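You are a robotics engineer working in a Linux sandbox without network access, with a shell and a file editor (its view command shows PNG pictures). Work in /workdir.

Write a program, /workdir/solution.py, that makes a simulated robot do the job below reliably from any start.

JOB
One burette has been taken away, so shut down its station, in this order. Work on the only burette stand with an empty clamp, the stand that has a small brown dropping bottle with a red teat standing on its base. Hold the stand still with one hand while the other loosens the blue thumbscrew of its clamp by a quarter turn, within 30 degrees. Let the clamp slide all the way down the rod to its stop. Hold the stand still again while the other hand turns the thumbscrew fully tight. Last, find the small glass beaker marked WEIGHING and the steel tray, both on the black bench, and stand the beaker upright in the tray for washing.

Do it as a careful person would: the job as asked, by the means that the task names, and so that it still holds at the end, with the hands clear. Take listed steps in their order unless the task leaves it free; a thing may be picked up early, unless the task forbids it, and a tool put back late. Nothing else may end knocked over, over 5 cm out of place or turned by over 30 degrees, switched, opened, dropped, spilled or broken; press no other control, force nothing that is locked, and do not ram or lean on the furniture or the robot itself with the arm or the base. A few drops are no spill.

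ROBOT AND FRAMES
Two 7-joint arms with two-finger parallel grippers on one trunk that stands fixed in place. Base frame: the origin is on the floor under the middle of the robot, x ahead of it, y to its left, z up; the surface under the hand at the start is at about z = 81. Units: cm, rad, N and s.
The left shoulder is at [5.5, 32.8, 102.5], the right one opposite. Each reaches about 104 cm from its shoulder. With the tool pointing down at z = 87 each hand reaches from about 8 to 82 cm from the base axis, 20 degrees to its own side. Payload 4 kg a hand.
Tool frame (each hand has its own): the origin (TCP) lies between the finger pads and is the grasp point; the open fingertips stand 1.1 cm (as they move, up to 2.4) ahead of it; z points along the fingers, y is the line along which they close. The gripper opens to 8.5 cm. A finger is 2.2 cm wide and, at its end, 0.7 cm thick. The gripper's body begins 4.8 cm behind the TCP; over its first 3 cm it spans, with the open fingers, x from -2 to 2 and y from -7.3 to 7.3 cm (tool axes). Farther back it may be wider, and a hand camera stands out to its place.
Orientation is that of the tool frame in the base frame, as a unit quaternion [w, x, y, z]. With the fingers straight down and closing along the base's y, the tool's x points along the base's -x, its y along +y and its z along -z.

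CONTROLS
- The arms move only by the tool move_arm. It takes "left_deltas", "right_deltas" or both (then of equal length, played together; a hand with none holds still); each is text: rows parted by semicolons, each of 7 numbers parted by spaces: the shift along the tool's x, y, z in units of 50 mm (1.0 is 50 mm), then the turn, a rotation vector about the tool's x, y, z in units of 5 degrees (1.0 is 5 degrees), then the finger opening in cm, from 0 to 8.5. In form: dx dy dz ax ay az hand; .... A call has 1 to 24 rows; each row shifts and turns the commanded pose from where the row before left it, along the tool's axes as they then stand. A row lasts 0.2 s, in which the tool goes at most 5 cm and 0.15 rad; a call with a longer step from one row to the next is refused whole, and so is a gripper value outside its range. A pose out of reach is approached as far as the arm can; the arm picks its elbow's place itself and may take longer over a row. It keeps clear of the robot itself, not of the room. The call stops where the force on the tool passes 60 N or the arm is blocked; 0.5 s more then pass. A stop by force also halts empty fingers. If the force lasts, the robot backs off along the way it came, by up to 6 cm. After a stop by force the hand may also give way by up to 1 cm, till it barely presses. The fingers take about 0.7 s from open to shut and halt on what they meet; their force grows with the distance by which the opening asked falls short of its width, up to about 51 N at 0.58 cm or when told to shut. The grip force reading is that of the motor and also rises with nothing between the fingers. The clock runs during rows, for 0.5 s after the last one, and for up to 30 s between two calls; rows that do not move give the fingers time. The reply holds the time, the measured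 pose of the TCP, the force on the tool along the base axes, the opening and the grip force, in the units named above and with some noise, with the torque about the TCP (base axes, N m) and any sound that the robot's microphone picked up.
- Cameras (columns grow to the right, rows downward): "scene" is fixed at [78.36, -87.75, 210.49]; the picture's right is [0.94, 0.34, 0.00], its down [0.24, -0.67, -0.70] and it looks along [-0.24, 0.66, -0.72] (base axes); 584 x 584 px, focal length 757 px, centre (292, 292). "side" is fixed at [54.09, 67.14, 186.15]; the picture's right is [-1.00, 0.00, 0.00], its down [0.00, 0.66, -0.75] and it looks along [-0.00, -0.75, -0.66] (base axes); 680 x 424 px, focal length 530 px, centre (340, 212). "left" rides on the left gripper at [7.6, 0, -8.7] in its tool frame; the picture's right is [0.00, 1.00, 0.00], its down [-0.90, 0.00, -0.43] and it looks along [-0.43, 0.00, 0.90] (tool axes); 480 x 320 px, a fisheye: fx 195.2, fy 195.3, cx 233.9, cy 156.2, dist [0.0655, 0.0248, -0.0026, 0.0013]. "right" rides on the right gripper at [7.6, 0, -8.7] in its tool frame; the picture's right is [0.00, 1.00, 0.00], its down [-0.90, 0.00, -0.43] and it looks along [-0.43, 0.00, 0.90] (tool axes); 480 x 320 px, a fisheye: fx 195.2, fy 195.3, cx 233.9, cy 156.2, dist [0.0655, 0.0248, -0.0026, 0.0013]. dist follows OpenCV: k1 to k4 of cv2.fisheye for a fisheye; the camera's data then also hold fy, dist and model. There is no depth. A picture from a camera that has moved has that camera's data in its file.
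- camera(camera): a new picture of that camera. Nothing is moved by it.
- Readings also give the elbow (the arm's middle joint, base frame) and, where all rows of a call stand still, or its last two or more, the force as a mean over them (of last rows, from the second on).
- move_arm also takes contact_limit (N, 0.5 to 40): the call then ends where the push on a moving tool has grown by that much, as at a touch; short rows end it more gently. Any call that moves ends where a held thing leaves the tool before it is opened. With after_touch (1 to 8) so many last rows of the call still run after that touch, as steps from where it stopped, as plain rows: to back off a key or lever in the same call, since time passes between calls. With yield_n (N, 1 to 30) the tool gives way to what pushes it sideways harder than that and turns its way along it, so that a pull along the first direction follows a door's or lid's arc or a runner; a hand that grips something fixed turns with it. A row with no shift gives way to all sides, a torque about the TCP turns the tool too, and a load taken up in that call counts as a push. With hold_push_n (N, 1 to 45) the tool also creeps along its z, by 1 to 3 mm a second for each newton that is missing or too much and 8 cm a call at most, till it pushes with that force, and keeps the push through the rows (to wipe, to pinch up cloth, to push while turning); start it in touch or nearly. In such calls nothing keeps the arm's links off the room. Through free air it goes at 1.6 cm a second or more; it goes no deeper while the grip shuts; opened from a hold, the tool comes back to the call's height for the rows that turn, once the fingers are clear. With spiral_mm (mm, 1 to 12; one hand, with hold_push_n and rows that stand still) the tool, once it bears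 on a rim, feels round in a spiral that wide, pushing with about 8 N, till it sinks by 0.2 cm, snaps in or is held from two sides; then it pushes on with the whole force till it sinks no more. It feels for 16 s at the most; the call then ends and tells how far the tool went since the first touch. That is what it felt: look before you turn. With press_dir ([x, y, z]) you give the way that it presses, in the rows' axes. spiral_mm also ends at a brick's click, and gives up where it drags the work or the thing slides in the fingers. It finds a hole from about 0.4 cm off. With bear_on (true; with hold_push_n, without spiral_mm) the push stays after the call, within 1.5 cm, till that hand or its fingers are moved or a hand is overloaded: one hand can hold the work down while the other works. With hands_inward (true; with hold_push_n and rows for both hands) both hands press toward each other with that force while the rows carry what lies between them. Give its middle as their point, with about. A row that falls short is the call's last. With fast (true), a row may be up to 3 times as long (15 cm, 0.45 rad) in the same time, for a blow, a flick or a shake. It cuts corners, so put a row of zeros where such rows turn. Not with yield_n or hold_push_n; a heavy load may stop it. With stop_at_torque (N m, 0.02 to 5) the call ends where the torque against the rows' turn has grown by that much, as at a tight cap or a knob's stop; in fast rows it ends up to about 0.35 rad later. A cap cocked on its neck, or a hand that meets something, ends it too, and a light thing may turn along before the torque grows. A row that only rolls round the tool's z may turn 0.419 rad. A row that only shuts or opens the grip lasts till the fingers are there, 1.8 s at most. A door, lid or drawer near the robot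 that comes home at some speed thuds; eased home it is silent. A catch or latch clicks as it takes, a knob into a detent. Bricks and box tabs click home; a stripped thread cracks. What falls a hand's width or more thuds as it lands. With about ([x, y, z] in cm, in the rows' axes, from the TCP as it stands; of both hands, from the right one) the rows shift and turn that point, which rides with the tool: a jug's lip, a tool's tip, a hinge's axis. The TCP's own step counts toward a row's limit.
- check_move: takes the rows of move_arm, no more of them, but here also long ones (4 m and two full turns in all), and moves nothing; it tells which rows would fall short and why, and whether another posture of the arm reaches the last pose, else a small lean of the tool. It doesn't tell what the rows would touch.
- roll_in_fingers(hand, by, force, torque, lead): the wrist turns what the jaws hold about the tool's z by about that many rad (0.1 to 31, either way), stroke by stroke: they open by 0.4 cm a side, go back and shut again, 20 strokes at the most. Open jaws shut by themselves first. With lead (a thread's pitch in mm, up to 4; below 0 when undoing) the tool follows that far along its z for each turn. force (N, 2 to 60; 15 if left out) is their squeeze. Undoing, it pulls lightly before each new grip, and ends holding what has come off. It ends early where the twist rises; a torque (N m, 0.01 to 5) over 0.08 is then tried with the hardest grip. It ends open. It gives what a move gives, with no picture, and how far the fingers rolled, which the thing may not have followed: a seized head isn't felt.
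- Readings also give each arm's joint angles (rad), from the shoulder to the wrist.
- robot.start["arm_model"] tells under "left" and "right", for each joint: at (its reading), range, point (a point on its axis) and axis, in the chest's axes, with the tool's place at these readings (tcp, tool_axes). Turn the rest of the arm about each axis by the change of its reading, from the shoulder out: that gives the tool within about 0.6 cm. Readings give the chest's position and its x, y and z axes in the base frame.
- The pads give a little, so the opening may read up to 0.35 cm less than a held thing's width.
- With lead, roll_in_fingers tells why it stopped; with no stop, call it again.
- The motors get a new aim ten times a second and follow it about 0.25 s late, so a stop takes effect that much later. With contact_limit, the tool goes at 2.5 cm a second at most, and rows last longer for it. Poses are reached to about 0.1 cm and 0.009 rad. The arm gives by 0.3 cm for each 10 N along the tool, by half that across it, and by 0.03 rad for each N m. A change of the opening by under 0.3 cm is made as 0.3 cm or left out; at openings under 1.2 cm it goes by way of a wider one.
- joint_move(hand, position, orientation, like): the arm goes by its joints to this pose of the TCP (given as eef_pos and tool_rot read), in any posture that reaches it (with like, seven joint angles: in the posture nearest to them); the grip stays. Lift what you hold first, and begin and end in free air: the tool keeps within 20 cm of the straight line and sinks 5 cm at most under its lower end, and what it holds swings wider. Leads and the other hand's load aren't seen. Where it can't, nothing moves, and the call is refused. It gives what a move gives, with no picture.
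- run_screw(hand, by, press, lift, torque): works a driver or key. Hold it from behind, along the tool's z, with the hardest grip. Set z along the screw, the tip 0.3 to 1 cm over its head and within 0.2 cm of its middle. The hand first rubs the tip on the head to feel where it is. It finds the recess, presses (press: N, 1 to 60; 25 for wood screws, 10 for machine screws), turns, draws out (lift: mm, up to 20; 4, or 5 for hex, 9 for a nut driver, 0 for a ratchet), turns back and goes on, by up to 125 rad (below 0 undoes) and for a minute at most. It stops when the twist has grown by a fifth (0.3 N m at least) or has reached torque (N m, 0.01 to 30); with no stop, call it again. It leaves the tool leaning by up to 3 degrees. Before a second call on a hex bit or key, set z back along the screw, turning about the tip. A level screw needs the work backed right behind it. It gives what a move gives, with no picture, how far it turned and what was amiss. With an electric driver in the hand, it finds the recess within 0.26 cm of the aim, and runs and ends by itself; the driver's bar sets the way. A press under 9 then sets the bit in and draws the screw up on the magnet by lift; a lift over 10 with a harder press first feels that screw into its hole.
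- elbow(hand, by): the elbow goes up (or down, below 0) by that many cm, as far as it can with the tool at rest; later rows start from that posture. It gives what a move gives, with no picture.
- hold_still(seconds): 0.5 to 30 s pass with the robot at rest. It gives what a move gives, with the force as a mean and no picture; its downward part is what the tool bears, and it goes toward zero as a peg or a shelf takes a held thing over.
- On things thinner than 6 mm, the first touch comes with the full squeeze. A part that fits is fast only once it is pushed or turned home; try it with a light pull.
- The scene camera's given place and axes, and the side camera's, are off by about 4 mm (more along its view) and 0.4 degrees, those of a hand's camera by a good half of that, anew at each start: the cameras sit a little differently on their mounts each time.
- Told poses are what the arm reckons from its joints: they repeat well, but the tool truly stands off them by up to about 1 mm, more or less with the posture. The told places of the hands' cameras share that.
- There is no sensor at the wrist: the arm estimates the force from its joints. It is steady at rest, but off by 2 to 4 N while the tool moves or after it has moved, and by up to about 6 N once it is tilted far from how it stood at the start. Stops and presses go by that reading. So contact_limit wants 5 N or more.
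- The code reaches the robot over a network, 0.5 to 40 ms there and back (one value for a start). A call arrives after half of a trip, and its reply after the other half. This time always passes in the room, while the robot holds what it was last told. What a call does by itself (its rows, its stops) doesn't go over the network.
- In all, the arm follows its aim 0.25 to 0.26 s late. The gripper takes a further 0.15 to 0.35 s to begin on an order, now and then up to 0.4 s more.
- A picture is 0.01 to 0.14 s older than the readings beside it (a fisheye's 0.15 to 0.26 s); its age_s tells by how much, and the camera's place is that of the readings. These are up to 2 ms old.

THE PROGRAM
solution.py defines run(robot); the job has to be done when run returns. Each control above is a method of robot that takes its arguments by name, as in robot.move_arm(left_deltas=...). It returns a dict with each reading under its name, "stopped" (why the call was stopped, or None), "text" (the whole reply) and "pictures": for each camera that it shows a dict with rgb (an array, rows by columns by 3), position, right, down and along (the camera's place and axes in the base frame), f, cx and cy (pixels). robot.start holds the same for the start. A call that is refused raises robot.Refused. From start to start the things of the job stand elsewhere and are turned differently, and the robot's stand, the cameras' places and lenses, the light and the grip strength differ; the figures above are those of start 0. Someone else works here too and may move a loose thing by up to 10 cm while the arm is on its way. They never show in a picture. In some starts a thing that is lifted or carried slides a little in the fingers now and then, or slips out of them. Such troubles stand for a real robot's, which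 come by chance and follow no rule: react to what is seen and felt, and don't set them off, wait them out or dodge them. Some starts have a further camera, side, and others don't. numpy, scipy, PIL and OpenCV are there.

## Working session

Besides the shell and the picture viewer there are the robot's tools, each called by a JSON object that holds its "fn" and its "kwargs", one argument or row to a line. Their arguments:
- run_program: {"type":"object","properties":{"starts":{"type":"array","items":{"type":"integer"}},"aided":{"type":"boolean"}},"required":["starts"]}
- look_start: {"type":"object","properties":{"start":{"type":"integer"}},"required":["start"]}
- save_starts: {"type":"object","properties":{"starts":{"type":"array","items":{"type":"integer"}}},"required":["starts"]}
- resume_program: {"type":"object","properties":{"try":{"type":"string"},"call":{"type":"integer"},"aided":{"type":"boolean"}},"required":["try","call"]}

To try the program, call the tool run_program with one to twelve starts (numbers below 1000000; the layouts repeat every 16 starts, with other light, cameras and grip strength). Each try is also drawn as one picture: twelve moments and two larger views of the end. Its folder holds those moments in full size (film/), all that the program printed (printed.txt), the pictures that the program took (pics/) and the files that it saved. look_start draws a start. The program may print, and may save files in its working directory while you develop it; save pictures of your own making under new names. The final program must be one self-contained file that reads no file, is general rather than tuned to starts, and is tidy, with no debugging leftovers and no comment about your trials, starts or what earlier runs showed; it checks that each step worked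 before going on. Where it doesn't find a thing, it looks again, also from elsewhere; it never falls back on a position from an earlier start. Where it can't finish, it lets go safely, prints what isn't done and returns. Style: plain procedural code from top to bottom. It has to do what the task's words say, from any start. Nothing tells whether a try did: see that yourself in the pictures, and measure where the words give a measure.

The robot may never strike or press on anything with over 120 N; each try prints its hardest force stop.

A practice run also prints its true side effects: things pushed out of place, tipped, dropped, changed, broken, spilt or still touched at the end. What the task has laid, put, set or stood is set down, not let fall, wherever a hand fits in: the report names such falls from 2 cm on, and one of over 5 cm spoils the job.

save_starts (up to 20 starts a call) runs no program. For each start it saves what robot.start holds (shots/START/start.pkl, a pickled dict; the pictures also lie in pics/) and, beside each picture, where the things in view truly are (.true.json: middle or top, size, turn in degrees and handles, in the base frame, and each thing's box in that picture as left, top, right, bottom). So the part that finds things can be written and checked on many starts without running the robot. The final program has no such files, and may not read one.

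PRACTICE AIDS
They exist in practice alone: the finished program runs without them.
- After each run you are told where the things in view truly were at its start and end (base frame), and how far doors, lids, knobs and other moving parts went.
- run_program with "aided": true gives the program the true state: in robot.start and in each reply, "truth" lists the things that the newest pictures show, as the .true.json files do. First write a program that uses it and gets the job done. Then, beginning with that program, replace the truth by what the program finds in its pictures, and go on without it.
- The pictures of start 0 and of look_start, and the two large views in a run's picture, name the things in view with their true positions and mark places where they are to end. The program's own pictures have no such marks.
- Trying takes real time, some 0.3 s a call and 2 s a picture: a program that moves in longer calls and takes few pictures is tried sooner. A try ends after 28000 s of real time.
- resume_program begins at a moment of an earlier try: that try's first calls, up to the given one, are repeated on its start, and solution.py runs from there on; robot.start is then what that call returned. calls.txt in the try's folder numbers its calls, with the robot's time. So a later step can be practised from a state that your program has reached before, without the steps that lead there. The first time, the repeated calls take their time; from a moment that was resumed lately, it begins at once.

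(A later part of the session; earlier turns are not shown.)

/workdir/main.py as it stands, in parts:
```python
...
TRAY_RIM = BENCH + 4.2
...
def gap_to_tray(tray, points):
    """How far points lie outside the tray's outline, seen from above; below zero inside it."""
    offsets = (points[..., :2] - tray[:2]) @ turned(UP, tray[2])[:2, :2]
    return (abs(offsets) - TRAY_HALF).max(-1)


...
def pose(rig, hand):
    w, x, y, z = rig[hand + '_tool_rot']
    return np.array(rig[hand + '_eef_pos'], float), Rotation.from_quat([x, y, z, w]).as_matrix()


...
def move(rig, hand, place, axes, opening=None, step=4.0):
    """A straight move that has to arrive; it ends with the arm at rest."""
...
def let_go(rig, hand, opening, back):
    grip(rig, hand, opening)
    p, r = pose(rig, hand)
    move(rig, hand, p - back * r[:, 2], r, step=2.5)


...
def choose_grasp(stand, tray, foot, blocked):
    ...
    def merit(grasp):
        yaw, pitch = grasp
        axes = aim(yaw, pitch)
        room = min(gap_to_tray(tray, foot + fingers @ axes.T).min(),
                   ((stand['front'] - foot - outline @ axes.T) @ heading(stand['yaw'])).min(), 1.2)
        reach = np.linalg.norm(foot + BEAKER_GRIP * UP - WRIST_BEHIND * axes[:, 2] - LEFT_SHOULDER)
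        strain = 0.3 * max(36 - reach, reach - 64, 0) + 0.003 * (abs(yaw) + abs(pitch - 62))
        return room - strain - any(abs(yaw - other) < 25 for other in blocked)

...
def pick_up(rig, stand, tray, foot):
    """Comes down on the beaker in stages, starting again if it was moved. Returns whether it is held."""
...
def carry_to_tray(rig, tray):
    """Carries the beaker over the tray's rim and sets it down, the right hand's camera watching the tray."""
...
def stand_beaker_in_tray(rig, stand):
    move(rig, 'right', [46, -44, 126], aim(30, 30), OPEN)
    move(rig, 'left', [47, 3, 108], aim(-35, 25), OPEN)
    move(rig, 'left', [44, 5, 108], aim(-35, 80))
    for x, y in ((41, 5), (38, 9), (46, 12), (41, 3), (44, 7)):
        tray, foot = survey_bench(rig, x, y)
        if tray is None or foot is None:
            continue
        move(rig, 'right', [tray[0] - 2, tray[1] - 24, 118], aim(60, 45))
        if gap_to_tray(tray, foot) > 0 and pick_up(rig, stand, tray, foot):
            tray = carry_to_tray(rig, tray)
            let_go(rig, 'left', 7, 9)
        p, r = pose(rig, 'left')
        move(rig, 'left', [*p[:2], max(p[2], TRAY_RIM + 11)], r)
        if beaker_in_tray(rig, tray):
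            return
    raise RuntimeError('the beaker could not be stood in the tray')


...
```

```bash
cd /workdir && python3 - <<'E'
s=open('main.py').read()
def rep(a,b):
    global s
    assert s.count(a)==1,(s.count(a),a)
    s=s.replace(a,b)
rep("""        if gap_to_tray(tray, foot) > 0 and pick_up(rig, stand, tray, foot):
            tray = carry_to_tray(rig, tray)
            let_go(rig, 'left', 7, 9)
        p, r = pose(rig, 'left')
        move(rig, 'left', [*p[:2], max(p[2], TRAY_RIM + 11)], r)
""","""        if gap_to_tray(tray, foot) > 0:
            if not pick_up(rig, stand, tray, foot):
                continue
            tray = carry_to_tray(rig, tray)
            let_go(rig, 'left', 7, 9)
""")
rep("return room - strain - any(","return room - strain - 2 * sum(")
open('main.py','w').write(s)
E
cat main.py dbg.py > solution.py
cat > lg.py <<'E'
import sys,glob,re
# compact per-run summary of the beaker part
for d in sorted(glob.glob('runs/%s*'%sys.argv[1])):
    L=open(d+'/log.txt').read().split('\n'); o=[]; k=[i for i,l in enumerate(L) if 'find_tray' in l]
    if not k: print(d,'no bench part'); continue
    last=None; held=False
    for l in L[k[0]-2:]:
        if l.startswith('PIC'):
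            m=re.findall(r'\(\[([^]]*)\], ([^)]*)\)',l)
            if len(m)>1 and m[1]!=last: last=m[1]; o.append('B(%s|%s)'%(last[0].replace(' ',''),last[1]))
        elif 'find_beaker' in l: o.append('b'+l.split(', ')[-1][:-1])
        elif 'find_tray' in l: o.append('t'+l.split(', ')[-1][:-1])
        elif 'choose_grasp' in l: o.append(l.split('-> ')[1].replace(' ',''))
        elif ' -> ' in l and 'mount' not in l: o.append(l.strip().replace(' -> ','=')[:22])
        elif l.startswith('l '):
            w=float(re.search(r'w=([-\d.]+)',l).group(1))
            if w<5.2 and w!=held: o.append('w%.2f'%w); held=w
            if 'stopped' in l or 'left the' in l: o.append('STOP z=%s'%re.search(r'p=\[([^]]*)\]',l).group(1).split()[2])
    print(d[5:],' '.join(o))
E
```

```text
(no output)
```

{"fn": "run_program", "kwargs": {
  "starts": [30,32,33,34,35,36,37,38,39,40,41,42],
  "aided": true
}}

```text
start 30: the program ran to its end; ended at 150 s after 82 calls; force stops 0; side effects: none; picture: runs/014_start30/film.png
truly, at the start (base frame, cm): burette stand middle [73.2, 15.6, 111.9], turned -90.0 degrees; third stand thumbscrew middle [68.0, 17.6, 134.4], turned to 0.0 degrees (shut 0.0, open 180.0); third stand burette clamp middle [71.5, 16.8, 134.4], slid to -0.0 (shut 0.0, open 43.0); weighing beaker middle [40.5, 7.5, 84.0], turned -36.0 degrees; steel tray top [42.0, -10.0, 81.3], turned -90.0 degrees; small glass funnel middle [45.0, -35.0, 86.1], turned -90.0 degrees; steel tray middle [42.0, -10.0, 83.1], turned -90.0 degrees; upturned acid burette clamp lever middle [68.9, -25.0, 134.4], turned to -0.5 degrees (shut 0.0, open 35.0); third stand free clamp lever middle [69.0, 23.1, 134.4], turned to -12.0 degrees (shut 0.0, open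 35.0); acid burette stopcock middle [66.6, 61.2, 119.9], turned to 0.0 degrees (shut 0.0, open 90.0); alkali burette clamp lever middle [68.9, 44.2, 136.7], turned to -0.5 degrees (shut 0.0, open 35.0); fourth stand thumbscrew middle [68.0, -16.6, 134.1], turned to -0.0 degrees (shut 0.0, open 180.0); second stand thumbscrew middle [68.0, 51.3, 136.7], turned to 0.0 degrees (shut 0.0, open 180.0); beaker middle [80.3, -35.8, 116.7], turned -122.0 degrees; fourth stand burette clamp middle [71.5, -16.7, 134.1], slid to 0.0 (shut 0.0, open 42.0); dropping bottle middle [81.0, 38.6, 118.0], turned -128.0 degrees
truly, at the end (base frame, cm): burette stand middle [73.1, 15.6, 111.9], turned -90.0 degrees; third stand thumbscrew middle [67.9, 16.2, 91.4], turned to 0.0 degrees (shut 0.0, open 180.0); third stand burette clamp middle [71.5, 15.4, 91.4], slid to 43.0 (shut 0.0, open 43.0); weighing beaker middle [42.0, -9.7, 84.4], turned -141.0 degrees; steel tray top [42.0, -10.0, 81.3], turned -90.0 degrees; steel tray middle [42.0, -10.0, 83.1], turned -90.0 degrees; small glass funnel middle [45.0, -35.0, 86.1], turned -90.0 degrees; upturned alkali burette clamp lever middle [68.9, 7.3, 91.4], turned to -12.0 degrees (shut 0.0, open 35.0); upturned acid burette clamp lever middle [68.9, -25.0, 134.4], turned to -0.5 degrees (shut 0.0, open 35.0); right cupboard left drawer middle [49.2, -0.7, 63.2], slid to 1.4 (shut 0.0, open 36.0); fourth stand thumbscrew middle [68.0, -16.6, 134.1], turned to -0.0 degrees (shut 0.0, open 180.0); burette stand middle [73.2, -14.7, 111.7], turned -90.0 degrees; fourth stand burette clamp middle [71.5, -16.7, 134.1], slid to 0.0 (shut 0.0, open 42.0); upturned acid burette middle [69.0, -28.7, 147.0], turned 91.0 degrees; beaker middle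 [80.3, -35.8, 116.7], turned -122.0 degrees; amber alkali burette clamp lever middle [68.9, -8.7, 133.9], turned to -0.5 degrees (shut 0.0, open 35.0)
truly, parts that move: third stand thumbscrew turns from 0 (shut) to 180 (open) degrees: 0 at the start, 0 to 104.4 on the way, 0 at the end; third stand burette clamp slides from 0 (shut) to 430 (open) mm: -0 at the start, -0 to 430 on the way, 430 at the end; upturned acid burette clamp lever turns from 0 (shut) to 35 (open) degrees: -0.5 at the start, -0.5 to -0.5 on the way, -0.5 at the end; third stand free clamp lever turns from 0 (shut) to 35 (open) degrees: -12 at the start, -12 to -12 on the way, -12 at the end; acid burette stopcock turns from 0 (shut) to 90 (open) degrees: 0 at the start, 0 to 0 on the way, 0 at the end; alkali burette clamp lever turns from 0 (shut) to 35 (open) degrees: -0.5 at the start, -0.5 to -0.5 on the way, -0.5 at the end; fourth stand thumbscrew turns from 0 (shut) to 180 (open) degrees: -0 at the start, -0 to -0 on the way, -0 at the end; second stand thumbscrew turns from 0 (shut) to 180 (open) degrees: 0 at the start, 0 to 0 on the way, 0 at the end
The station is shut down and the beaker stands in the tray.

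start 32: the program ran to its end; ended at 147 s after 84 calls; force stops 0; side effects: none; picture: runs/014_start32/film.png
truly, at the start (base frame, cm): burette stand middle [73.2, 5.6, 111.9], turned -90.0 degrees; third stand thumbscrew middle [68.0, 7.6, 134.4], turned to 0.0 degrees (shut 0.0, open 180.0); third stand burette clamp middle [71.5, 6.8, 134.4], slid to -0.0 (shut 0.0, open 43.0); weighing beaker middle [53.6, 3.7, 84.0], turned -66.0 degrees; steel tray top [42.0, -20.0, 81.3], turned -90.0 degrees; small glass funnel middle [45.0, -45.0, 86.1], turned -90.0 degrees; steel tray middle [42.0, -20.0, 83.1], turned -90.0 degrees; acid burette stopcock middle [66.6, 51.2, 119.9], turned to 0.0 degrees (shut 0.0, open 90.0); fourth stand thumbscrew middle [68.0, -26.6, 134.1], turned to -0.0 degrees (shut 0.0, open 180.0); upturned acid burette clamp lever middle [68.9, -35.0, 134.4], turned to -0.5 degrees (shut 0.0, open 35.0); alkali burette clamp lever middle [68.9, 34.2, 136.7], turned to -0.5 degrees (shut 0.0, open 35.0); second stand thumbscrew middle [68.0, 41.3, 136.7], turned to 0.0 degrees (shut 0.0, open 180.0); amber alkali burette clamp lever middle [68.9, -18.7, 133.9], turned to -0.5 degrees (shut 0.0, open 35.0); fourth stand burette clamp middle [71.5, -26.7, 134.1], slid to 0.0 (shut 0.0, open 42.0); acid burette clamp lever middle [68.9, 48.8, 136.6], turned to -0.6 degrees (shut 0.0, open 35.0); second stand burette clamp middle [71.5, 41.4, 136.7], slid to 0.0 (shut 0.0, open 45.0)
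truly, at the end (base frame, cm): burette stand middle [73.2, 5.6, 111.9], turned -90.0 degrees; third stand thumbscrew middle [68.0, 6.2, 91.4], turned to 0.0 degrees (shut 0.0, open 180.0); third stand burette clamp middle [71.5, 5.4, 91.4], slid to 43.0 (shut 0.0, open 43.0); weighing beaker middle [42.3, -20.3, 84.4], turned -112.0 degrees; steel tray top [42.0, -20.0, 81.3], turned -90.0 degrees; steel tray middle [42.0, -20.0, 83.1], turned -90.0 degrees; small glass funnel middle [45.0, -45.0, 86.1], turned -90.0 degrees; upturned alkali burette clamp lever middle [68.9, -2.7, 91.4], turned to -12.0 degrees (shut 0.0, open 35.0); upturned acid burette clamp lever middle [68.9, -35.0, 134.4], turned to -0.5 degrees (shut 0.0, open 35.0); burette stand middle [73.2, -24.7, 111.7], turned -90.0 degrees; fourth stand thumbscrew middle [68.0, -26.6, 134.1], turned to -0.0 degrees (shut 0.0, open 180.0); fourth stand burette clamp middle [71.5, -26.7, 134.1], slid to 0.0 (shut 0.0, open 42.0); upturned acid burette middle [69.0, -38.7, 147.0], turned 91.0 degrees; beaker middle [80.3, -45.8, 116.7], turned -122.0 degrees; amber alkali burette clamp lever middle [68.9, -18.7, 133.9], turned to -0.5 degrees (shut 0.0, open 35.0); third stand free clamp lever middle [68.9, 11.8, 91.4], turned to -12.0 degrees (shut 0.0, open 35.0)
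truly, parts that move: third stand thumbscrew turns from 0 (shut) to 180 (open) degrees: 0 at the start, 0 to 105.5 on the way, 0 at the end; third stand burette clamp slides from 0 (shut) to 430 (open) mm: -0 at the start, -0 to 430 on the way, 430 at the end; acid burette stopcock turns from 0 (shut) to 90 (open) degrees: 0 at the start, 0 to 0 on the way, 0 at the end; fourth stand thumbscrew turns from 0 (shut) to 180 (open) degrees: -0 at the start, -0 to -0 on the way, -0 at the end; upturned acid burette clamp lever turns from 0 (shut) to 35 (open) degrees: -0.5 at the start, -0.5 to -0.5 on the way, -0.5 at the end; alkali burette clamp lever turns from 0 (shut) to 35 (open) degrees: -0.5 at the start, -0.5 to -0.5 on the way, -0.5 at the end; second stand thumbscrew turns from 0 (shut) to 180 (open) degrees: 0 at the start, 0 to 0 on the way, 0 at the end; amber alkali burette clamp lever turns from 0 (shut) to 35 (open) degrees: -0.5 at the start, -0.5 to -0.5 on the way, -0.5 at the end
The station is shut down and the beaker stands in the tray.

start 33: the program ran to its end; ended at 148 s after 82 calls; force stops 0; side effects: none; picture: runs/014_start33/film.png
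truly, at the start (base frame, cm): burette stand middle [73.2, 15.6, 111.9], turned -90.0 degrees; third stand thumbscrew middle [68.0, 17.6, 134.4], turned to 0.0 degrees (shut 0.0, open 180.0); third stand burette clamp middle [71.5, 16.8, 134.4], slid to -0.0 (shut 0.0, open 43.0); weighing beaker middle [51.7, 14.8, 84.0], turned -177.0 degrees; steel tray top [42.0, -10.0, 81.3], turned -90.0 degrees; small glass funnel middle [45.0, -35.0, 86.1], turned -90.0 degrees; alkali burette pinch bead middle [69.0, 42.6, 120.5], slid to -0.0 (shut 0.0, open 0.2); steel tray middle [42.0, -10.0, 83.1], turned -90.0 degrees; upturned acid burette clamp lever middle [68.9, -25.0, 134.4], turned to -0.5 degrees (shut 0.0, open 35.0); third stand free clamp lever middle [69.0, 23.1, 134.4], turned to -12.0 degrees (shut 0.0, open 35.0); acid burette stopcock middle [66.6, 61.2, 119.9], turned to 0.0 degrees (shut 0.0, open 90.0); alkali burette clamp lever middle [68.9, 44.2, 136.7], turned to -0.5 degrees (shut 0.0, open 35.0); fourth stand thumbscrew middle [68.0, -16.6, 134.1], turned to -0.0 degrees (shut 0.0, open 180.0); second stand thumbscrew middle [68.0, 51.3, 136.7], turned to 0.0 degrees (shut 0.0, open 180.0); beaker middle [80.3, -35.8, 116.7], turned -122.0 degrees; fourth stand burette clamp middle [71.5, -16.7, 134.1], slid to 0.0 (shut 0.0, open 42.0)
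truly, at the end (base frame, cm): burette stand middle [73.2, 15.6, 111.9], turned -90.0 degrees; third stand thumbscrew middle [68.0, 16.2, 91.4], turned to 0.0 degrees (shut 0.0, open 180.0); third stand burette clamp middle [71.5, 15.4, 91.4], slid to 43.0 (shut 0.0, open 43.0); weighing beaker middle [42.4, -10.0, 84.4], turned 138.0 degrees; steel tray top [42.0, -10.0, 81.3], turned -90.0 degrees; steel tray middle [42.0, -10.0, 83.1], turned -90.0 degrees; small glass funnel middle [45.0, -35.0, 86.1], turned -90.0 degrees; upturned alkali burette clamp lever middle [68.9, 7.3, 91.4], turned to -12.0 degrees (shut 0.0, open 35.0); upturned acid burette clamp lever middle [68.9, -25.0, 134.4], turned to -0.5 degrees (shut 0.0, open 35.0); fourth stand thumbscrew middle [68.0, -16.6, 134.1], turned to -0.0 degrees (shut 0.0, open 180.0); burette stand middle [73.2, -14.7, 111.7], turned -90.0 degrees; fourth stand burette clamp middle [71.5, -16.7, 134.1], slid to 0.0 (shut 0.0, open 42.0); upturned acid burette middle [69.0, -28.7, 147.0], turned 91.0 degrees; beaker middle [80.3, -35.8, 116.7], turned -122.0 degrees; amber alkali burette clamp lever middle [68.9, -8.7, 133.9], turned to -0.5 degrees (shut 0.0, open 35.0); third stand free clamp lever middle [68.9, 21.7, 91.4], turned to -12.0 degrees (shut 0.0, open 35.0)
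truly, parts that move: third stand thumbscrew turns from 0 (shut) to 180 (open) degrees: 0 at the start, 0 to 103.9 on the way, 0 at the end; third stand burette clamp slides from 0 (shut) to 430 (open) mm: -0 at the start, -0 to 430 on the way, 430 at the end; alkali burette pinch bead slides from 0 (shut) to 2 (open) mm: -0 at the start, -0 to -0 on the way, -0 at the end; upturned acid burette clamp lever turns from 0 (shut) to 35 (open) degrees: -0.5 at the start, -0.5 to -0.5 on the way, -0.5 at the end; third stand free clamp lever turns from 0 (shut) to 35 (open) degrees: -12 at the start, -12 to -12 on the way, -12 at the end; acid burette stopcock turns from 0 (shut) to 90 (open) degrees: 0 at the start, 0 to 0 on the way, 0 at the end; alkali burette clamp lever turns from 0 (shut) to 35 (open) degrees: -0.5 at the start, -0.5 to -0.5 on the way, -0.5 at the end; fourth stand thumbscrew turns from 0 (shut) to 180 (open) degrees: -0 at the start, -0 to -0 on the way, -0 at the end
The station is shut down and the beaker stands in the tray.

start 34: the program ran to its end; ended at 149 s after 87 calls; force stops 0; side effects: filling funnel was pushed out of place; steel tray was pushed out of place; picture: runs/014_start34/film.png
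truly, at the start (base frame, cm): burette stand middle [73.2, 5.6, 111.9], turned -90.0 degrees; third stand thumbscrew middle [68.0, 7.6, 134.4], turned to 0.0 degrees (shut 0.0, open 180.0); third stand burette clamp middle [71.5, 6.8, 134.4], slid to -0.0 (shut 0.0, open 43.0); weighing beaker middle [32.2, 14.6, 84.0], turned -149.0 degrees; steel tray top [42.0, -20.0, 81.3], turned -90.0 degrees; alkali burette pinch bead middle [69.0, 32.6, 120.5], slid to -0.0 (shut 0.0, open 0.2); small glass funnel middle [45.0, -45.0, 86.1], turned -90.0 degrees; steel tray middle [42.0, -20.0, 83.1], turned -90.0 degrees; acid burette stopcock middle [66.6, 51.2, 119.9], turned to 0.0 degrees (shut 0.0, open 90.0); fourth stand thumbscrew middle [68.0, -26.6, 134.1], turned to -0.0 degrees (shut 0.0, open 180.0); upturned acid burette clamp lever middle [68.9, -35.0, 134.4], turned to -0.5 degrees (shut 0.0, open 35.0); alkali burette clamp lever middle [68.9, 34.2, 136.7], turned to -0.5 degrees (shut 0.0, open 35.0); amber alkali burette clamp lever middle [68.9, -18.7, 133.9], turned to -0.5 degrees (shut 0.0, open 35.0); fourth stand burette clamp middle [71.5, -26.7, 134.1], slid to 0.0 (shut 0.0, open 42.0); acid burette clamp lever middle [68.9, 48.8, 136.6], turned to -0.6 degrees (shut 0.0, open 35.0); second stand burette clamp middle [71.5, 41.4, 136.7], slid to 0.0 (shut 0.0, open 45.0)
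truly, at the end (base frame, cm): burette stand middle [73.1, 5.6, 111.9], turned -90.0 degrees; third stand thumbscrew middle [67.9, 6.2, 91.4], turned to 0.0 degrees (shut 0.0, open 180.0); third stand burette clamp middle [71.5, 5.4, 91.4], slid to 43.0 (shut 0.0, open 43.0); weighing beaker middle [44.5, -40.5, 84.0], turned 114.0 degrees; steel tray top [46.3, -53.6, 81.3], turned -82.0 degrees; steel tray middle [46.3, -53.6, 83.1], turned -82.0 degrees; small glass funnel middle [47.1, -66.2, 86.1], turned -100.0 degrees; upturned acid burette clamp lever middle [68.9, -35.0, 134.4], turned to -0.5 degrees (shut 0.0, open 35.0); fourth stand thumbscrew middle [68.0, -26.6, 134.1], turned to -0.0 degrees (shut 0.0, open 180.0); burette stand middle [73.2, -24.7, 111.7], turned -90.0 degrees; fourth stand burette clamp middle [71.5, -26.7, 134.1], slid to 0.0 (shut 0.0, open 42.0); upturned acid burette middle [69.0, -38.7, 147.0], turned 91.0 degrees; beaker middle [80.3, -45.8, 116.7], turned -122.0 degrees; amber alkali burette clamp lever middle [68.9, -18.7, 133.9], turned to -0.5 degrees (shut 0.0, open 35.0); reagent bottle middle [82.6, -39.9, 123.5], turned -136.0 degrees; amber alkali burette middle [69.0, -17.9, 139.9], turned 89.0 degrees
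truly, parts that move: third stand thumbscrew turns from 0 (shut) to 180 (open) degrees: 0 at the start, 0 to 106 on the way, 0 at the end; third stand burette clamp slides from 0 (shut) to 430 (open) mm: -0 at the start, -0 to 430 on the way, 430 at the end; alkali burette pinch bead slides from 0 (shut) to 2 (open) mm: -0 at the start, -0 to -0 on the way, -0 at the end; acid burette stopcock turns from 0 (shut) to 90 (open) degrees: 0 at the start, 0 to 0 on the way, 0 at the end; fourth stand thumbscrew turns from 0 (shut) to 180 (open) degrees: -0 at the start, -0 to -0 on the way, -0 at the end; upturned acid burette clamp lever turns from 0 (shut) to 35 (open) degrees: -0.5 at the start, -0.5 to -0.5 on the way, -0.5 at the end; alkali burette clamp lever turns from 0 (shut) to 35 (open) degrees: -0.5 at the start, -0.5 to -0.5 on the way, -0.5 at the end; amber alkali burette clamp lever turns from 0 (shut) to 35 (open) degrees: -0.5 at the start, -0.5 to -0.5 on the way, -0.5 at the end
The station is shut down and the beaker stands in the tray.

start 35: the program ran to its end; ended at 146 s after 82 calls; force stops 0; side effects: none; picture: runs/014_start35/film.png
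truly, at the start (base frame, cm): burette stand middle [78.2, 15.6, 111.9], turned -90.0 degrees; third stand thumbscrew middle [73.0, 17.6, 134.4], turned to 0.0 degrees (shut 0.0, open 180.0); third stand burette clamp middle [76.5, 16.8, 134.4], slid to -0.0 (shut 0.0, open 43.0); weighing beaker middle [46.6, 22.0, 84.0], turned 76.0 degrees; steel tray top [47.0, -10.0, 81.3], turned -90.0 degrees; small glass funnel middle [50.0, -35.0, 86.1], turned -90.0 degrees; steel tray middle [47.0, -10.0, 83.1], turned -90.0 degrees; upturned acid burette clamp lever middle [73.9, -25.0, 134.4], turned to -0.5 degrees (shut 0.0, open 35.0); third stand free clamp lever middle [74.0, 23.1, 134.4], turned to -12.0 degrees (shut 0.0, open 35.0); fourth stand thumbscrew middle [73.0, -16.6, 134.1], turned to -0.0 degrees (shut 0.0, open 180.0); alkali burette clamp lever middle [73.9, 44.2, 136.7], turned to -0.5 degrees (shut 0.0, open 35.0)
truly, at the end (base frame, cm): burette stand middle [78.2, 15.6, 111.9], turned -90.0 degrees; third stand thumbscrew middle [73.0, 16.2, 91.4], turned to 0.0 degrees (shut 0.0, open 180.0); third stand burette clamp middle [76.5, 15.4, 91.4], slid to 43.0 (shut 0.0, open 43.0); weighing beaker middle [47.2, -10.2, 84.4], turned 30.0 degrees; steel tray top [47.0, -10.0, 81.3], turned -90.0 degrees; steel tray middle [47.0, -10.0, 83.1], turned -90.0 degrees; small glass funnel middle [50.0, -35.0, 86.1], turned -90.0 degrees; upturned alkali burette clamp lever middle [74.0, 7.3, 91.4], turned to -12.0 degrees (shut 0.0, open 35.0); upturned acid burette clamp lever middle [73.9, -25.0, 134.4], turned to -0.5 degrees (shut 0.0, open 35.0); fourth stand thumbscrew middle [73.0, -16.6, 134.1], turned to -0.0 degrees (shut 0.0, open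 180.0); burette stand middle [78.2, -14.7, 111.7], turned -90.0 degrees; fourth stand burette clamp middle [76.5, -16.7, 134.1], slid to 0.0 (shut 0.0, open 42.0); upturned acid burette middle [74.0, -28.7, 147.0], turned 91.0 degrees; beaker middle [85.3, -35.8, 116.7], turned -122.0 degrees; amber alkali burette clamp lever middle [73.9, -8.7, 133.9], turned to -0.5 degrees (shut 0.0, open 35.0); third stand free clamp lever middle [74.0, 21.8, 91.4], turned to -12.0 degrees (shut 0.0, open 35.0)
truly, parts that move: third stand thumbscrew turns from 0 (shut) to 180 (open) degrees: 0 at the start, 0 to 104.2 on the way, 0 at the end; third stand burette clamp slides from 0 (shut) to 430 (open) mm: -0 at the start, -0 to 430 on the way, 430 at the end; upturned acid burette clamp lever turns from 0 (shut) to 35 (open) degrees: -0.5 at the start, -0.5 to -0.5 on the way, -0.5 at the end; third stand free clamp lever turns from 0 (shut) to 35 (open) degrees: -12 at the start, -12 to -12 on the way, -12 at the end; fourth stand thumbscrew turns from 0 (shut) to 180 (open) degrees: -0 at the start, -0 to -0 on the way, -0 at the end; alkali burette clamp lever turns from 0 (shut) to 35 (open) degrees: -0.5 at the start, -0.5 to -0.5 on the way, -0.5 at the end; upturned alkali burette clamp lever turns from 0 (shut) to 35 (open) degrees: -12 at the start, -12 to -12 on the way, -12 at the end; amber alkali burette clamp lever turns from 0 (shut) to 35 (open) degrees: -0.5 at the start, -0.5 to -0.5 on the way, -0.5 at the end
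The station is shut down and the beaker stands in the tray.

start 36: the program ran to its end; ended at 150 s after 87 calls; force stops 0; side effects: steel tray was pushed out of place; filling funnel was pushed out of place; picture: runs/014_start36/film.png
truly, at the start (base frame, cm): burette stand middle [73.2, 15.6, 111.9], turned -90.0 degrees; third stand thumbscrew middle [68.0, 17.6, 134.4], turned to 0.0 degrees (shut 0.0, open 180.0); third stand burette clamp middle [71.5, 16.8, 134.4], slid to -0.0 (shut 0.0, open 43.0); weighing beaker middle [35.4, 18.0, 84.0], turned 78.0 degrees; steel tray top [42.0, -10.0, 81.3], turned -90.0 degrees; small glass funnel middle [45.0, -35.0, 86.1], turned -90.0 degrees; steel tray middle [42.0, -10.0, 83.1], turned -90.0 degrees; upturned acid burette clamp lever middle [68.9, -25.0, 134.4], turned to -0.5 degrees (shut 0.0, open 35.0); third stand free clamp lever middle [69.0, 23.1, 134.4], turned to -12.0 degrees (shut 0.0, open 35.0); acid burette stopcock middle [66.6, 61.2, 119.9], turned to 0.0 degrees (shut 0.0, open 90.0); alkali burette clamp lever middle [68.9, 44.2, 136.7], turned to -0.5 degrees (shut 0.0, open 35.0); fourth stand thumbscrew middle [68.0, -16.6, 134.1], turned to -0.0 degrees (shut 0.0, open 180.0); second stand thumbscrew middle [68.0, 51.3, 136.7], turned to 0.0 degrees (shut 0.0, open 180.0); beaker middle [80.3, -35.8, 116.7], turned -122.0 degrees; fourth stand burette clamp middle [71.5, -16.7, 134.1], slid to 0.0 (shut 0.0, open 42.0); dropping bottle middle [81.0, 38.6, 118.0], turned -128.0 degrees
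truly, at the end (base frame, cm): burette stand middle [73.2, 15.6, 111.9], turned -90.0 degrees; third stand thumbscrew middle [68.0, 16.2, 91.4], turned to 0.0 degrees (shut 0.0, open 180.0); third stand burette clamp middle [71.5, 15.4, 91.4], slid to 43.0 (shut 0.0, open 43.0); weighing beaker middle [43.5, -30.7, 84.0], turned -23.0 degrees; steel tray top [43.9, -43.9, 81.3], turned -87.0 degrees; steel tray middle [43.9, -43.9, 83.1], turned -87.0 degrees; small glass funnel middle [45.8, -56.6, 86.1], turned -91.0 degrees; upturned acid burette clamp lever middle [68.9, -25.0, 134.4], turned to -0.5 degrees (shut 0.0, open 35.0); fourth stand thumbscrew middle [68.0, -16.6, 134.1], turned to -0.0 degrees (shut 0.0, open 180.0); burette stand middle [73.2, -14.7, 111.7], turned -90.0 degrees; right cupboard right drawer middle [48.6, -45.6, 63.2], slid to 2.0 (shut 0.0, open 36.0); fourth stand burette clamp middle [71.5, -16.7, 134.1], slid to 0.0 (shut 0.0, open 42.0); upturned acid burette middle [69.0, -28.7, 147.0], turned 91.0 degrees; beaker middle [80.3, -35.8, 116.7], turned -122.0 degrees; amber alkali burette clamp lever middle [68.9, -8.7, 133.9], turned to -0.5 degrees (shut 0.0, open 35.0); reagent bottle middle [82.6, -29.9, 123.5], turned -136.0 degrees
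truly, parts that move: third stand thumbscrew turns from 0 (shut) to 180 (open) degrees: 0 at the start, 0 to 104.4 on the way, 0 at the end; third stand burette clamp slides from 0 (shut) to 430 (open) mm: -0 at the start, -0 to 430 on the way, 430 at the end; upturned acid burette clamp lever turns from 0 (shut) to 35 (open) degrees: -0.5 at the start, -0.5 to -0.5 on the way, -0.5 at the end; third stand free clamp lever turns from 0 (shut) to 35 (open) degrees: -12 at the start, -12 to -12 on the way, -12 at the end; acid burette stopcock turns from 0 (shut) to 90 (open) degrees: 0 at the start, 0 to 0 on the way, 0 at the end; alkali burette clamp lever turns from 0 (shut) to 35 (open) degrees: -0.5 at the start, -0.5 to -0.5 on the way, -0.5 at the end; fourth stand thumbscrew turns from 0 (shut) to 180 (open) degrees: -0 at the start, -0 to -0 on the way, -0 at the end; second stand thumbscrew turns from 0 (shut) to 180 (open) degrees: 0 at the start, 0 to 0 on the way, 0 at the end
The station is shut down and the beaker stands in the tray.

start 37: the program ran to its end; ended at 144 s after 84 calls; force stops 0; side effects: steel tray tipped; steel tray on the floor; steel tray was pushed out of place; picture: runs/014_start37/film.png
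truly, at the start (base frame, cm): burette stand middle [78.2, 15.6, 111.9], turned -90.0 degrees; third stand thumbscrew middle [73.0, 17.6, 134.4], turned to 0.0 degrees (shut 0.0, open 180.0); third stand burette clamp middle [76.5, 16.8, 134.4], slid to -0.0 (shut 0.0, open 43.0); weighing beaker middle [59.4, 1.5, 84.0], turned -109.0 degrees; steel tray top [47.0, -10.0, 81.3], turned -90.0 degrees; small glass funnel middle [50.0, -35.0, 86.1], turned -90.0 degrees; steel tray middle [47.0, -10.0, 83.1], turned -90.0 degrees; upturned acid burette clamp lever middle [73.9, -25.0, 134.4], turned to -0.5 degrees (shut 0.0, open 35.0); third stand free clamp lever middle [74.0, 23.1, 134.4], turned to -12.0 degrees (shut 0.0, open 35.0); fourth stand thumbscrew middle [73.0, -16.6, 134.1], turned to -0.0 degrees (shut 0.0, open 180.0); alkali burette clamp lever middle [73.9, 44.2, 136.7], turned to -0.5 degrees (shut 0.0, open 35.0)
truly, at the end (base frame, cm): burette stand middle [78.2, 15.6, 111.9], turned -90.0 degrees; third stand thumbscrew middle [73.0, 16.2, 91.4], turned to 0.0 degrees (shut 0.0, open 180.0); third stand burette clamp middle [76.5, 15.4, 91.4], slid to 43.0 (shut 0.0, open 43.0); weighing beaker middle [40.7, -12.4, 84.0], turned -157.0 degrees; steel tray top [19.9, -19.1, 7.0], turned -112.0 degrees; small glass funnel middle [50.0, -35.0, 86.1], turned -90.0 degrees; upturned acid burette clamp lever middle [73.9, -25.0, 134.4], turned to -0.5 degrees (shut 0.0, open 35.0); fourth stand thumbscrew middle [73.0, -16.6, 134.1], turned to -0.0 degrees (shut 0.0, open 180.0); fourth stand burette clamp middle [76.5, -16.7, 134.1], slid to 0.0 (shut 0.0, open 42.0); upturned acid burette middle [74.0, -28.7, 147.0], turned 91.0 degrees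; beaker middle [85.3, -35.8, 116.7], turned -122.0 degrees; upturned alkali burette clamp lever middle [73.9, 7.3, 91.4], turned to -12.0 degrees (shut 0.0, open 35.0); amber alkali burette clamp lever middle [73.9, -8.7, 133.9], turned to -0.5 degrees (shut 0.0, open 35.0); reagent bottle middle [87.6, -29.9, 123.5], turned -136.0 degrees; amber alkali burette middle [74.0, -7.9, 139.9], turned 89.0 degrees; burette stand middle [78.2, -14.7, 111.7], turned -90.0 degrees
truly, parts that move: third stand thumbscrew turns from 0 (shut) to 180 (open) degrees: 0 at the start, 0 to 105.5 on the way, 0 at the end; third stand burette clamp slides from 0 (shut) to 430 (open) mm: -0 at the start, -0 to 430 on the way, 430 at the end; upturned acid burette clamp lever turns from 0 (shut) to 35 (open) degrees: -0.5 at the start, -0.5 to -0.5 on the way, -0.5 at the end; third stand free clamp lever turns from 0 (shut) to 35 (open) degrees: -12 at the start, -12 to -12 on the way, -12 at the end; fourth stand thumbscrew turns from 0 (shut) to 180 (open) degrees: -0 at the start, -0 to -0 on the way, -0 at the end; alkali burette clamp lever turns from 0 (shut) to 35 (open) degrees: -0.5 at the start, -0.5 to -0.5 on the way, -0.5 at the end; upturned alkali burette clamp lever turns from 0 (shut) to 35 (open) degrees: -12 at the start, -12 to -12 on the way, -12 at the end; amber alkali burette clamp lever turns from 0 (shut) to 35 (open) degrees: -0.5 at the start, -0.5 to -0.5 on the way, -0.5 at the end
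The station is shut down and the beaker stands in the tray.

start 38: the program ran to its end; ended at 146 s after 84 calls; force stops 0; side effects: none; picture: runs/014_start38/film.png
truly, at the start (base frame, cm): burette stand middle [78.2, 5.6, 111.9], turned -90.0 degrees; third stand thumbscrew middle [73.0, 7.6, 134.4], turned to 0.0 degrees (shut 0.0, open 180.0); third stand burette clamp middle [76.5, 6.8, 134.4], slid to -0.0 (shut 0.0, open 43.0); weighing beaker middle [52.3, 12.3, 84.0], turned -145.0 degrees; steel tray top [47.0, -20.0, 81.3], turned -90.0 degrees; small glass funnel middle [50.0, -45.0, 86.1], turned -90.0 degrees; steel tray middle [47.0, -20.0, 83.1], turned -90.0 degrees; acid burette stopcock middle [71.6, 51.2, 119.9], turned to 0.0 degrees (shut 0.0, open 90.0); fourth stand thumbscrew middle [73.0, -26.6, 134.1], turned to -0.0 degrees (shut 0.0, open 180.0); upturned acid burette clamp lever middle [73.9, -35.0, 134.4], turned to -0.5 degrees (shut 0.0, open 35.0); second stand thumbscrew middle [73.0, 41.3, 136.7], turned to 0.0 degrees (shut 0.0, open 180.0); alkali burette clamp lever middle [73.9, 34.2, 136.7], turned to -0.5 degrees (shut 0.0, open 35.0); amber alkali burette clamp lever middle [73.9, -18.7, 133.9], turned to -0.5 degrees (shut 0.0, open 35.0)
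truly, at the end (base frame, cm): burette stand middle [78.2, 5.6, 111.9], turned -90.0 degrees; third stand thumbscrew middle [73.0, 6.2, 91.4], turned to 0.1 degrees (shut 0.0, open 180.0); third stand burette clamp middle [76.5, 5.4, 91.4], slid to 43.0 (shut 0.0, open 43.0); weighing beaker middle [47.0, -19.9, 84.4], turned 170.0 degrees; steel tray top [47.0, -20.0, 81.3], turned -90.0 degrees; steel tray middle [47.0, -20.0, 83.1], turned -90.0 degrees; small glass funnel middle [50.0, -45.0, 86.1], turned -90.0 degrees; upturned alkali burette clamp lever middle [74.0, -2.7, 91.4], turned to -12.0 degrees (shut 0.0, open 35.0); upturned acid burette clamp lever middle [73.9, -35.0, 134.4], turned to -0.5 degrees (shut 0.0, open 35.0); right cupboard left drawer middle [54.2, -10.7, 63.2], slid to 1.4 (shut 0.0, open 36.0); burette stand middle [78.2, -24.7, 111.7], turned -90.0 degrees; fourth stand thumbscrew middle [73.0, -26.6, 134.1], turned to -0.0 degrees (shut 0.0, open 180.0); fourth stand burette clamp middle [76.5, -26.7, 134.1], slid to 0.0 (shut 0.0, open 42.0); upturned acid burette middle [74.0, -38.7, 147.0], turned 91.0 degrees; beaker middle [85.3, -45.8, 116.7], turned -122.0 degrees; amber alkali burette clamp lever middle [73.9, -18.7, 133.9], turned to -0.5 degrees (shut 0.0, open 35.0)
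truly, parts that move: third stand thumbscrew turns from 0 (shut) to 180 (open) degrees: 0 at the start, 0 to 104 on the way, 0.1 at the end; third stand burette clamp slides from 0 (shut) to 430 (open) mm: -0 at the start, -0 to 430 on the way, 430 at the end; acid burette stopcock turns from 0 (shut) to 90 (open) degrees: 0 at the start, 0 to 0 on the way, 0 at the end; fourth stand thumbscrew turns from 0 (shut) to 180 (open) degrees: -0 at the start, -0 to -0 on the way, -0 at the end; upturned acid burette clamp lever turns from 0 (shut) to 35 (open) degrees: -0.5 at the start, -0.5 to -0.5 on the way, -0.5 at the end; second stand thumbscrew turns from 0 (shut) to 180 (open) degrees: 0 at the start, 0 to 0 on the way, 0 at the end; alkali burette clamp lever turns from 0 (shut) to 35 (open) degrees: -0.5 at the start, -0.5 to -0.5 on the way, -0.5 at the end; amber alkali burette clamp lever turns from 0 (shut) to 35 (open) degrees: -0.5 at the start, -0.5 to -0.5 on the way, -0.5 at the end
The station is shut down and the beaker stands in the tray.

start 39: the program ran to its end; ended at 149 s after 84 calls; force stops 0; side effects: none; picture: runs/014_start39/film.png
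truly, at the start (base frame, cm): burette stand middle [78.2, 15.6, 111.9], turned -90.0 degrees; third stand thumbscrew middle [73.0, 17.6, 134.4], turned to 0.0 degrees (shut 0.0, open 180.0); third stand burette clamp middle [76.5, 16.8, 134.4], slid to -0.0 (shut 0.0, open 43.0); weighing beaker middle [59.4, 24.3, 84.0], turned -157.0 degrees; steel tray top [47.0, -10.0, 81.3], turned -90.0 degrees; small glass funnel middle [50.0, -35.0, 86.1], turned -90.0 degrees; steel tray middle [47.0, -10.0, 83.1], turned -90.0 degrees; upturned acid burette clamp lever middle [73.9, -25.0, 134.4], turned to -0.5 degrees (shut 0.0, open 35.0); third stand free clamp lever middle [74.0, 23.1, 134.4], turned to -12.0 degrees (shut 0.0, open 35.0); acid burette stopcock middle [71.6, 61.2, 119.9], turned to 0.0 degrees (shut 0.0, open 90.0); fourth stand thumbscrew middle [73.0, -16.6, 134.1], turned to -0.0 degrees (shut 0.0, open 180.0); alkali burette clamp lever middle [73.9, 44.2, 136.7], turned to -0.5 degrees (shut 0.0, open 35.0)
truly, at the end (base frame, cm): burette stand middle [78.2, 15.6, 111.9], turned -90.0 degrees; third stand thumbscrew middle [73.0, 16.2, 91.4], turned to 0.0 degrees (shut 0.0, open 180.0); third stand burette clamp middle [76.5, 15.4, 91.4], slid to 43.0 (shut 0.0, open 43.0); weighing beaker middle [46.7, -9.5, 84.4], turned 157.0 degrees; steel tray top [47.0, -10.0, 81.3], turned -90.0 degrees; steel tray middle [47.0, -10.0, 83.1], turned -90.0 degrees; small glass funnel middle [50.0, -35.0, 86.1], turned -90.0 degrees; upturned alkali burette clamp lever middle [73.9, 7.3, 91.4], turned to -12.0 degrees (shut 0.0, open 35.0); upturned acid burette clamp lever middle [73.9, -25.0, 134.4], turned to -0.5 degrees (shut 0.0, open 35.0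); right cupboard left drawer middle [54.2, -0.7, 63.2], slid to 1.4 (shut 0.0, open 36.0); burette stand middle [78.2, -14.7, 111.7], turned -90.0 degrees; fourth stand thumbscrew middle [73.0, -16.6, 134.1], turned to -0.0 degrees (shut 0.0, open 180.0); fourth stand burette clamp middle [76.5, -16.7, 134.1], slid to 0.0 (shut 0.0, open 42.0); upturned acid burette middle [74.0, -28.7, 147.0], turned 91.0 degrees; beaker middle [85.3, -35.8, 116.7], turned -122.0 degrees; amber alkali burette clamp lever middle [73.9, -8.7, 133.9], turned to -0.5 degrees (shut 0.0, open 35.0)
truly, parts that move: third stand thumbscrew turns from 0 (shut) to 180 (open) degrees: 0 at the start, 0 to 105 on the way, 0 at the end; third stand burette clamp slides from 0 (shut) to 430 (open) mm: -0 at the start, -0 to 430 on the way, 430 at the end; upturned acid burette clamp lever turns from 0 (shut) to 35 (open) degrees: -0.5 at the start, -0.5 to -0.5 on the way, -0.5 at the end; third stand free clamp lever turns from 0 (shut) to 35 (open) degrees: -12 at the start, -12 to -12 on the way, -12 at the end; acid burette stopcock turns from 0 (shut) to 90 (open) degrees: 0 at the start, 0 to 0 on the way, 0 at the end; fourth stand thumbscrew turns from 0 (shut) to 180 (open) degrees: -0 at the start, -0 to -0 on the way, -0 at the end; alkali burette clamp lever turns from 0 (shut) to 35 (open) degrees: -0.5 at the start, -0.5 to -0.5 on the way, -0.5 at the end; upturned alkali burette clamp lever turns from 0 (shut) to 35 (open) degrees: -12 at the start, -12 to -12 on the way, -12 at the end
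The station is shut down and the beaker stands in the tray.

start 40: the program ran to its end; ended at 150 s after 88 calls; force stops 0; side effects: none; picture: runs/014_start40/film.png
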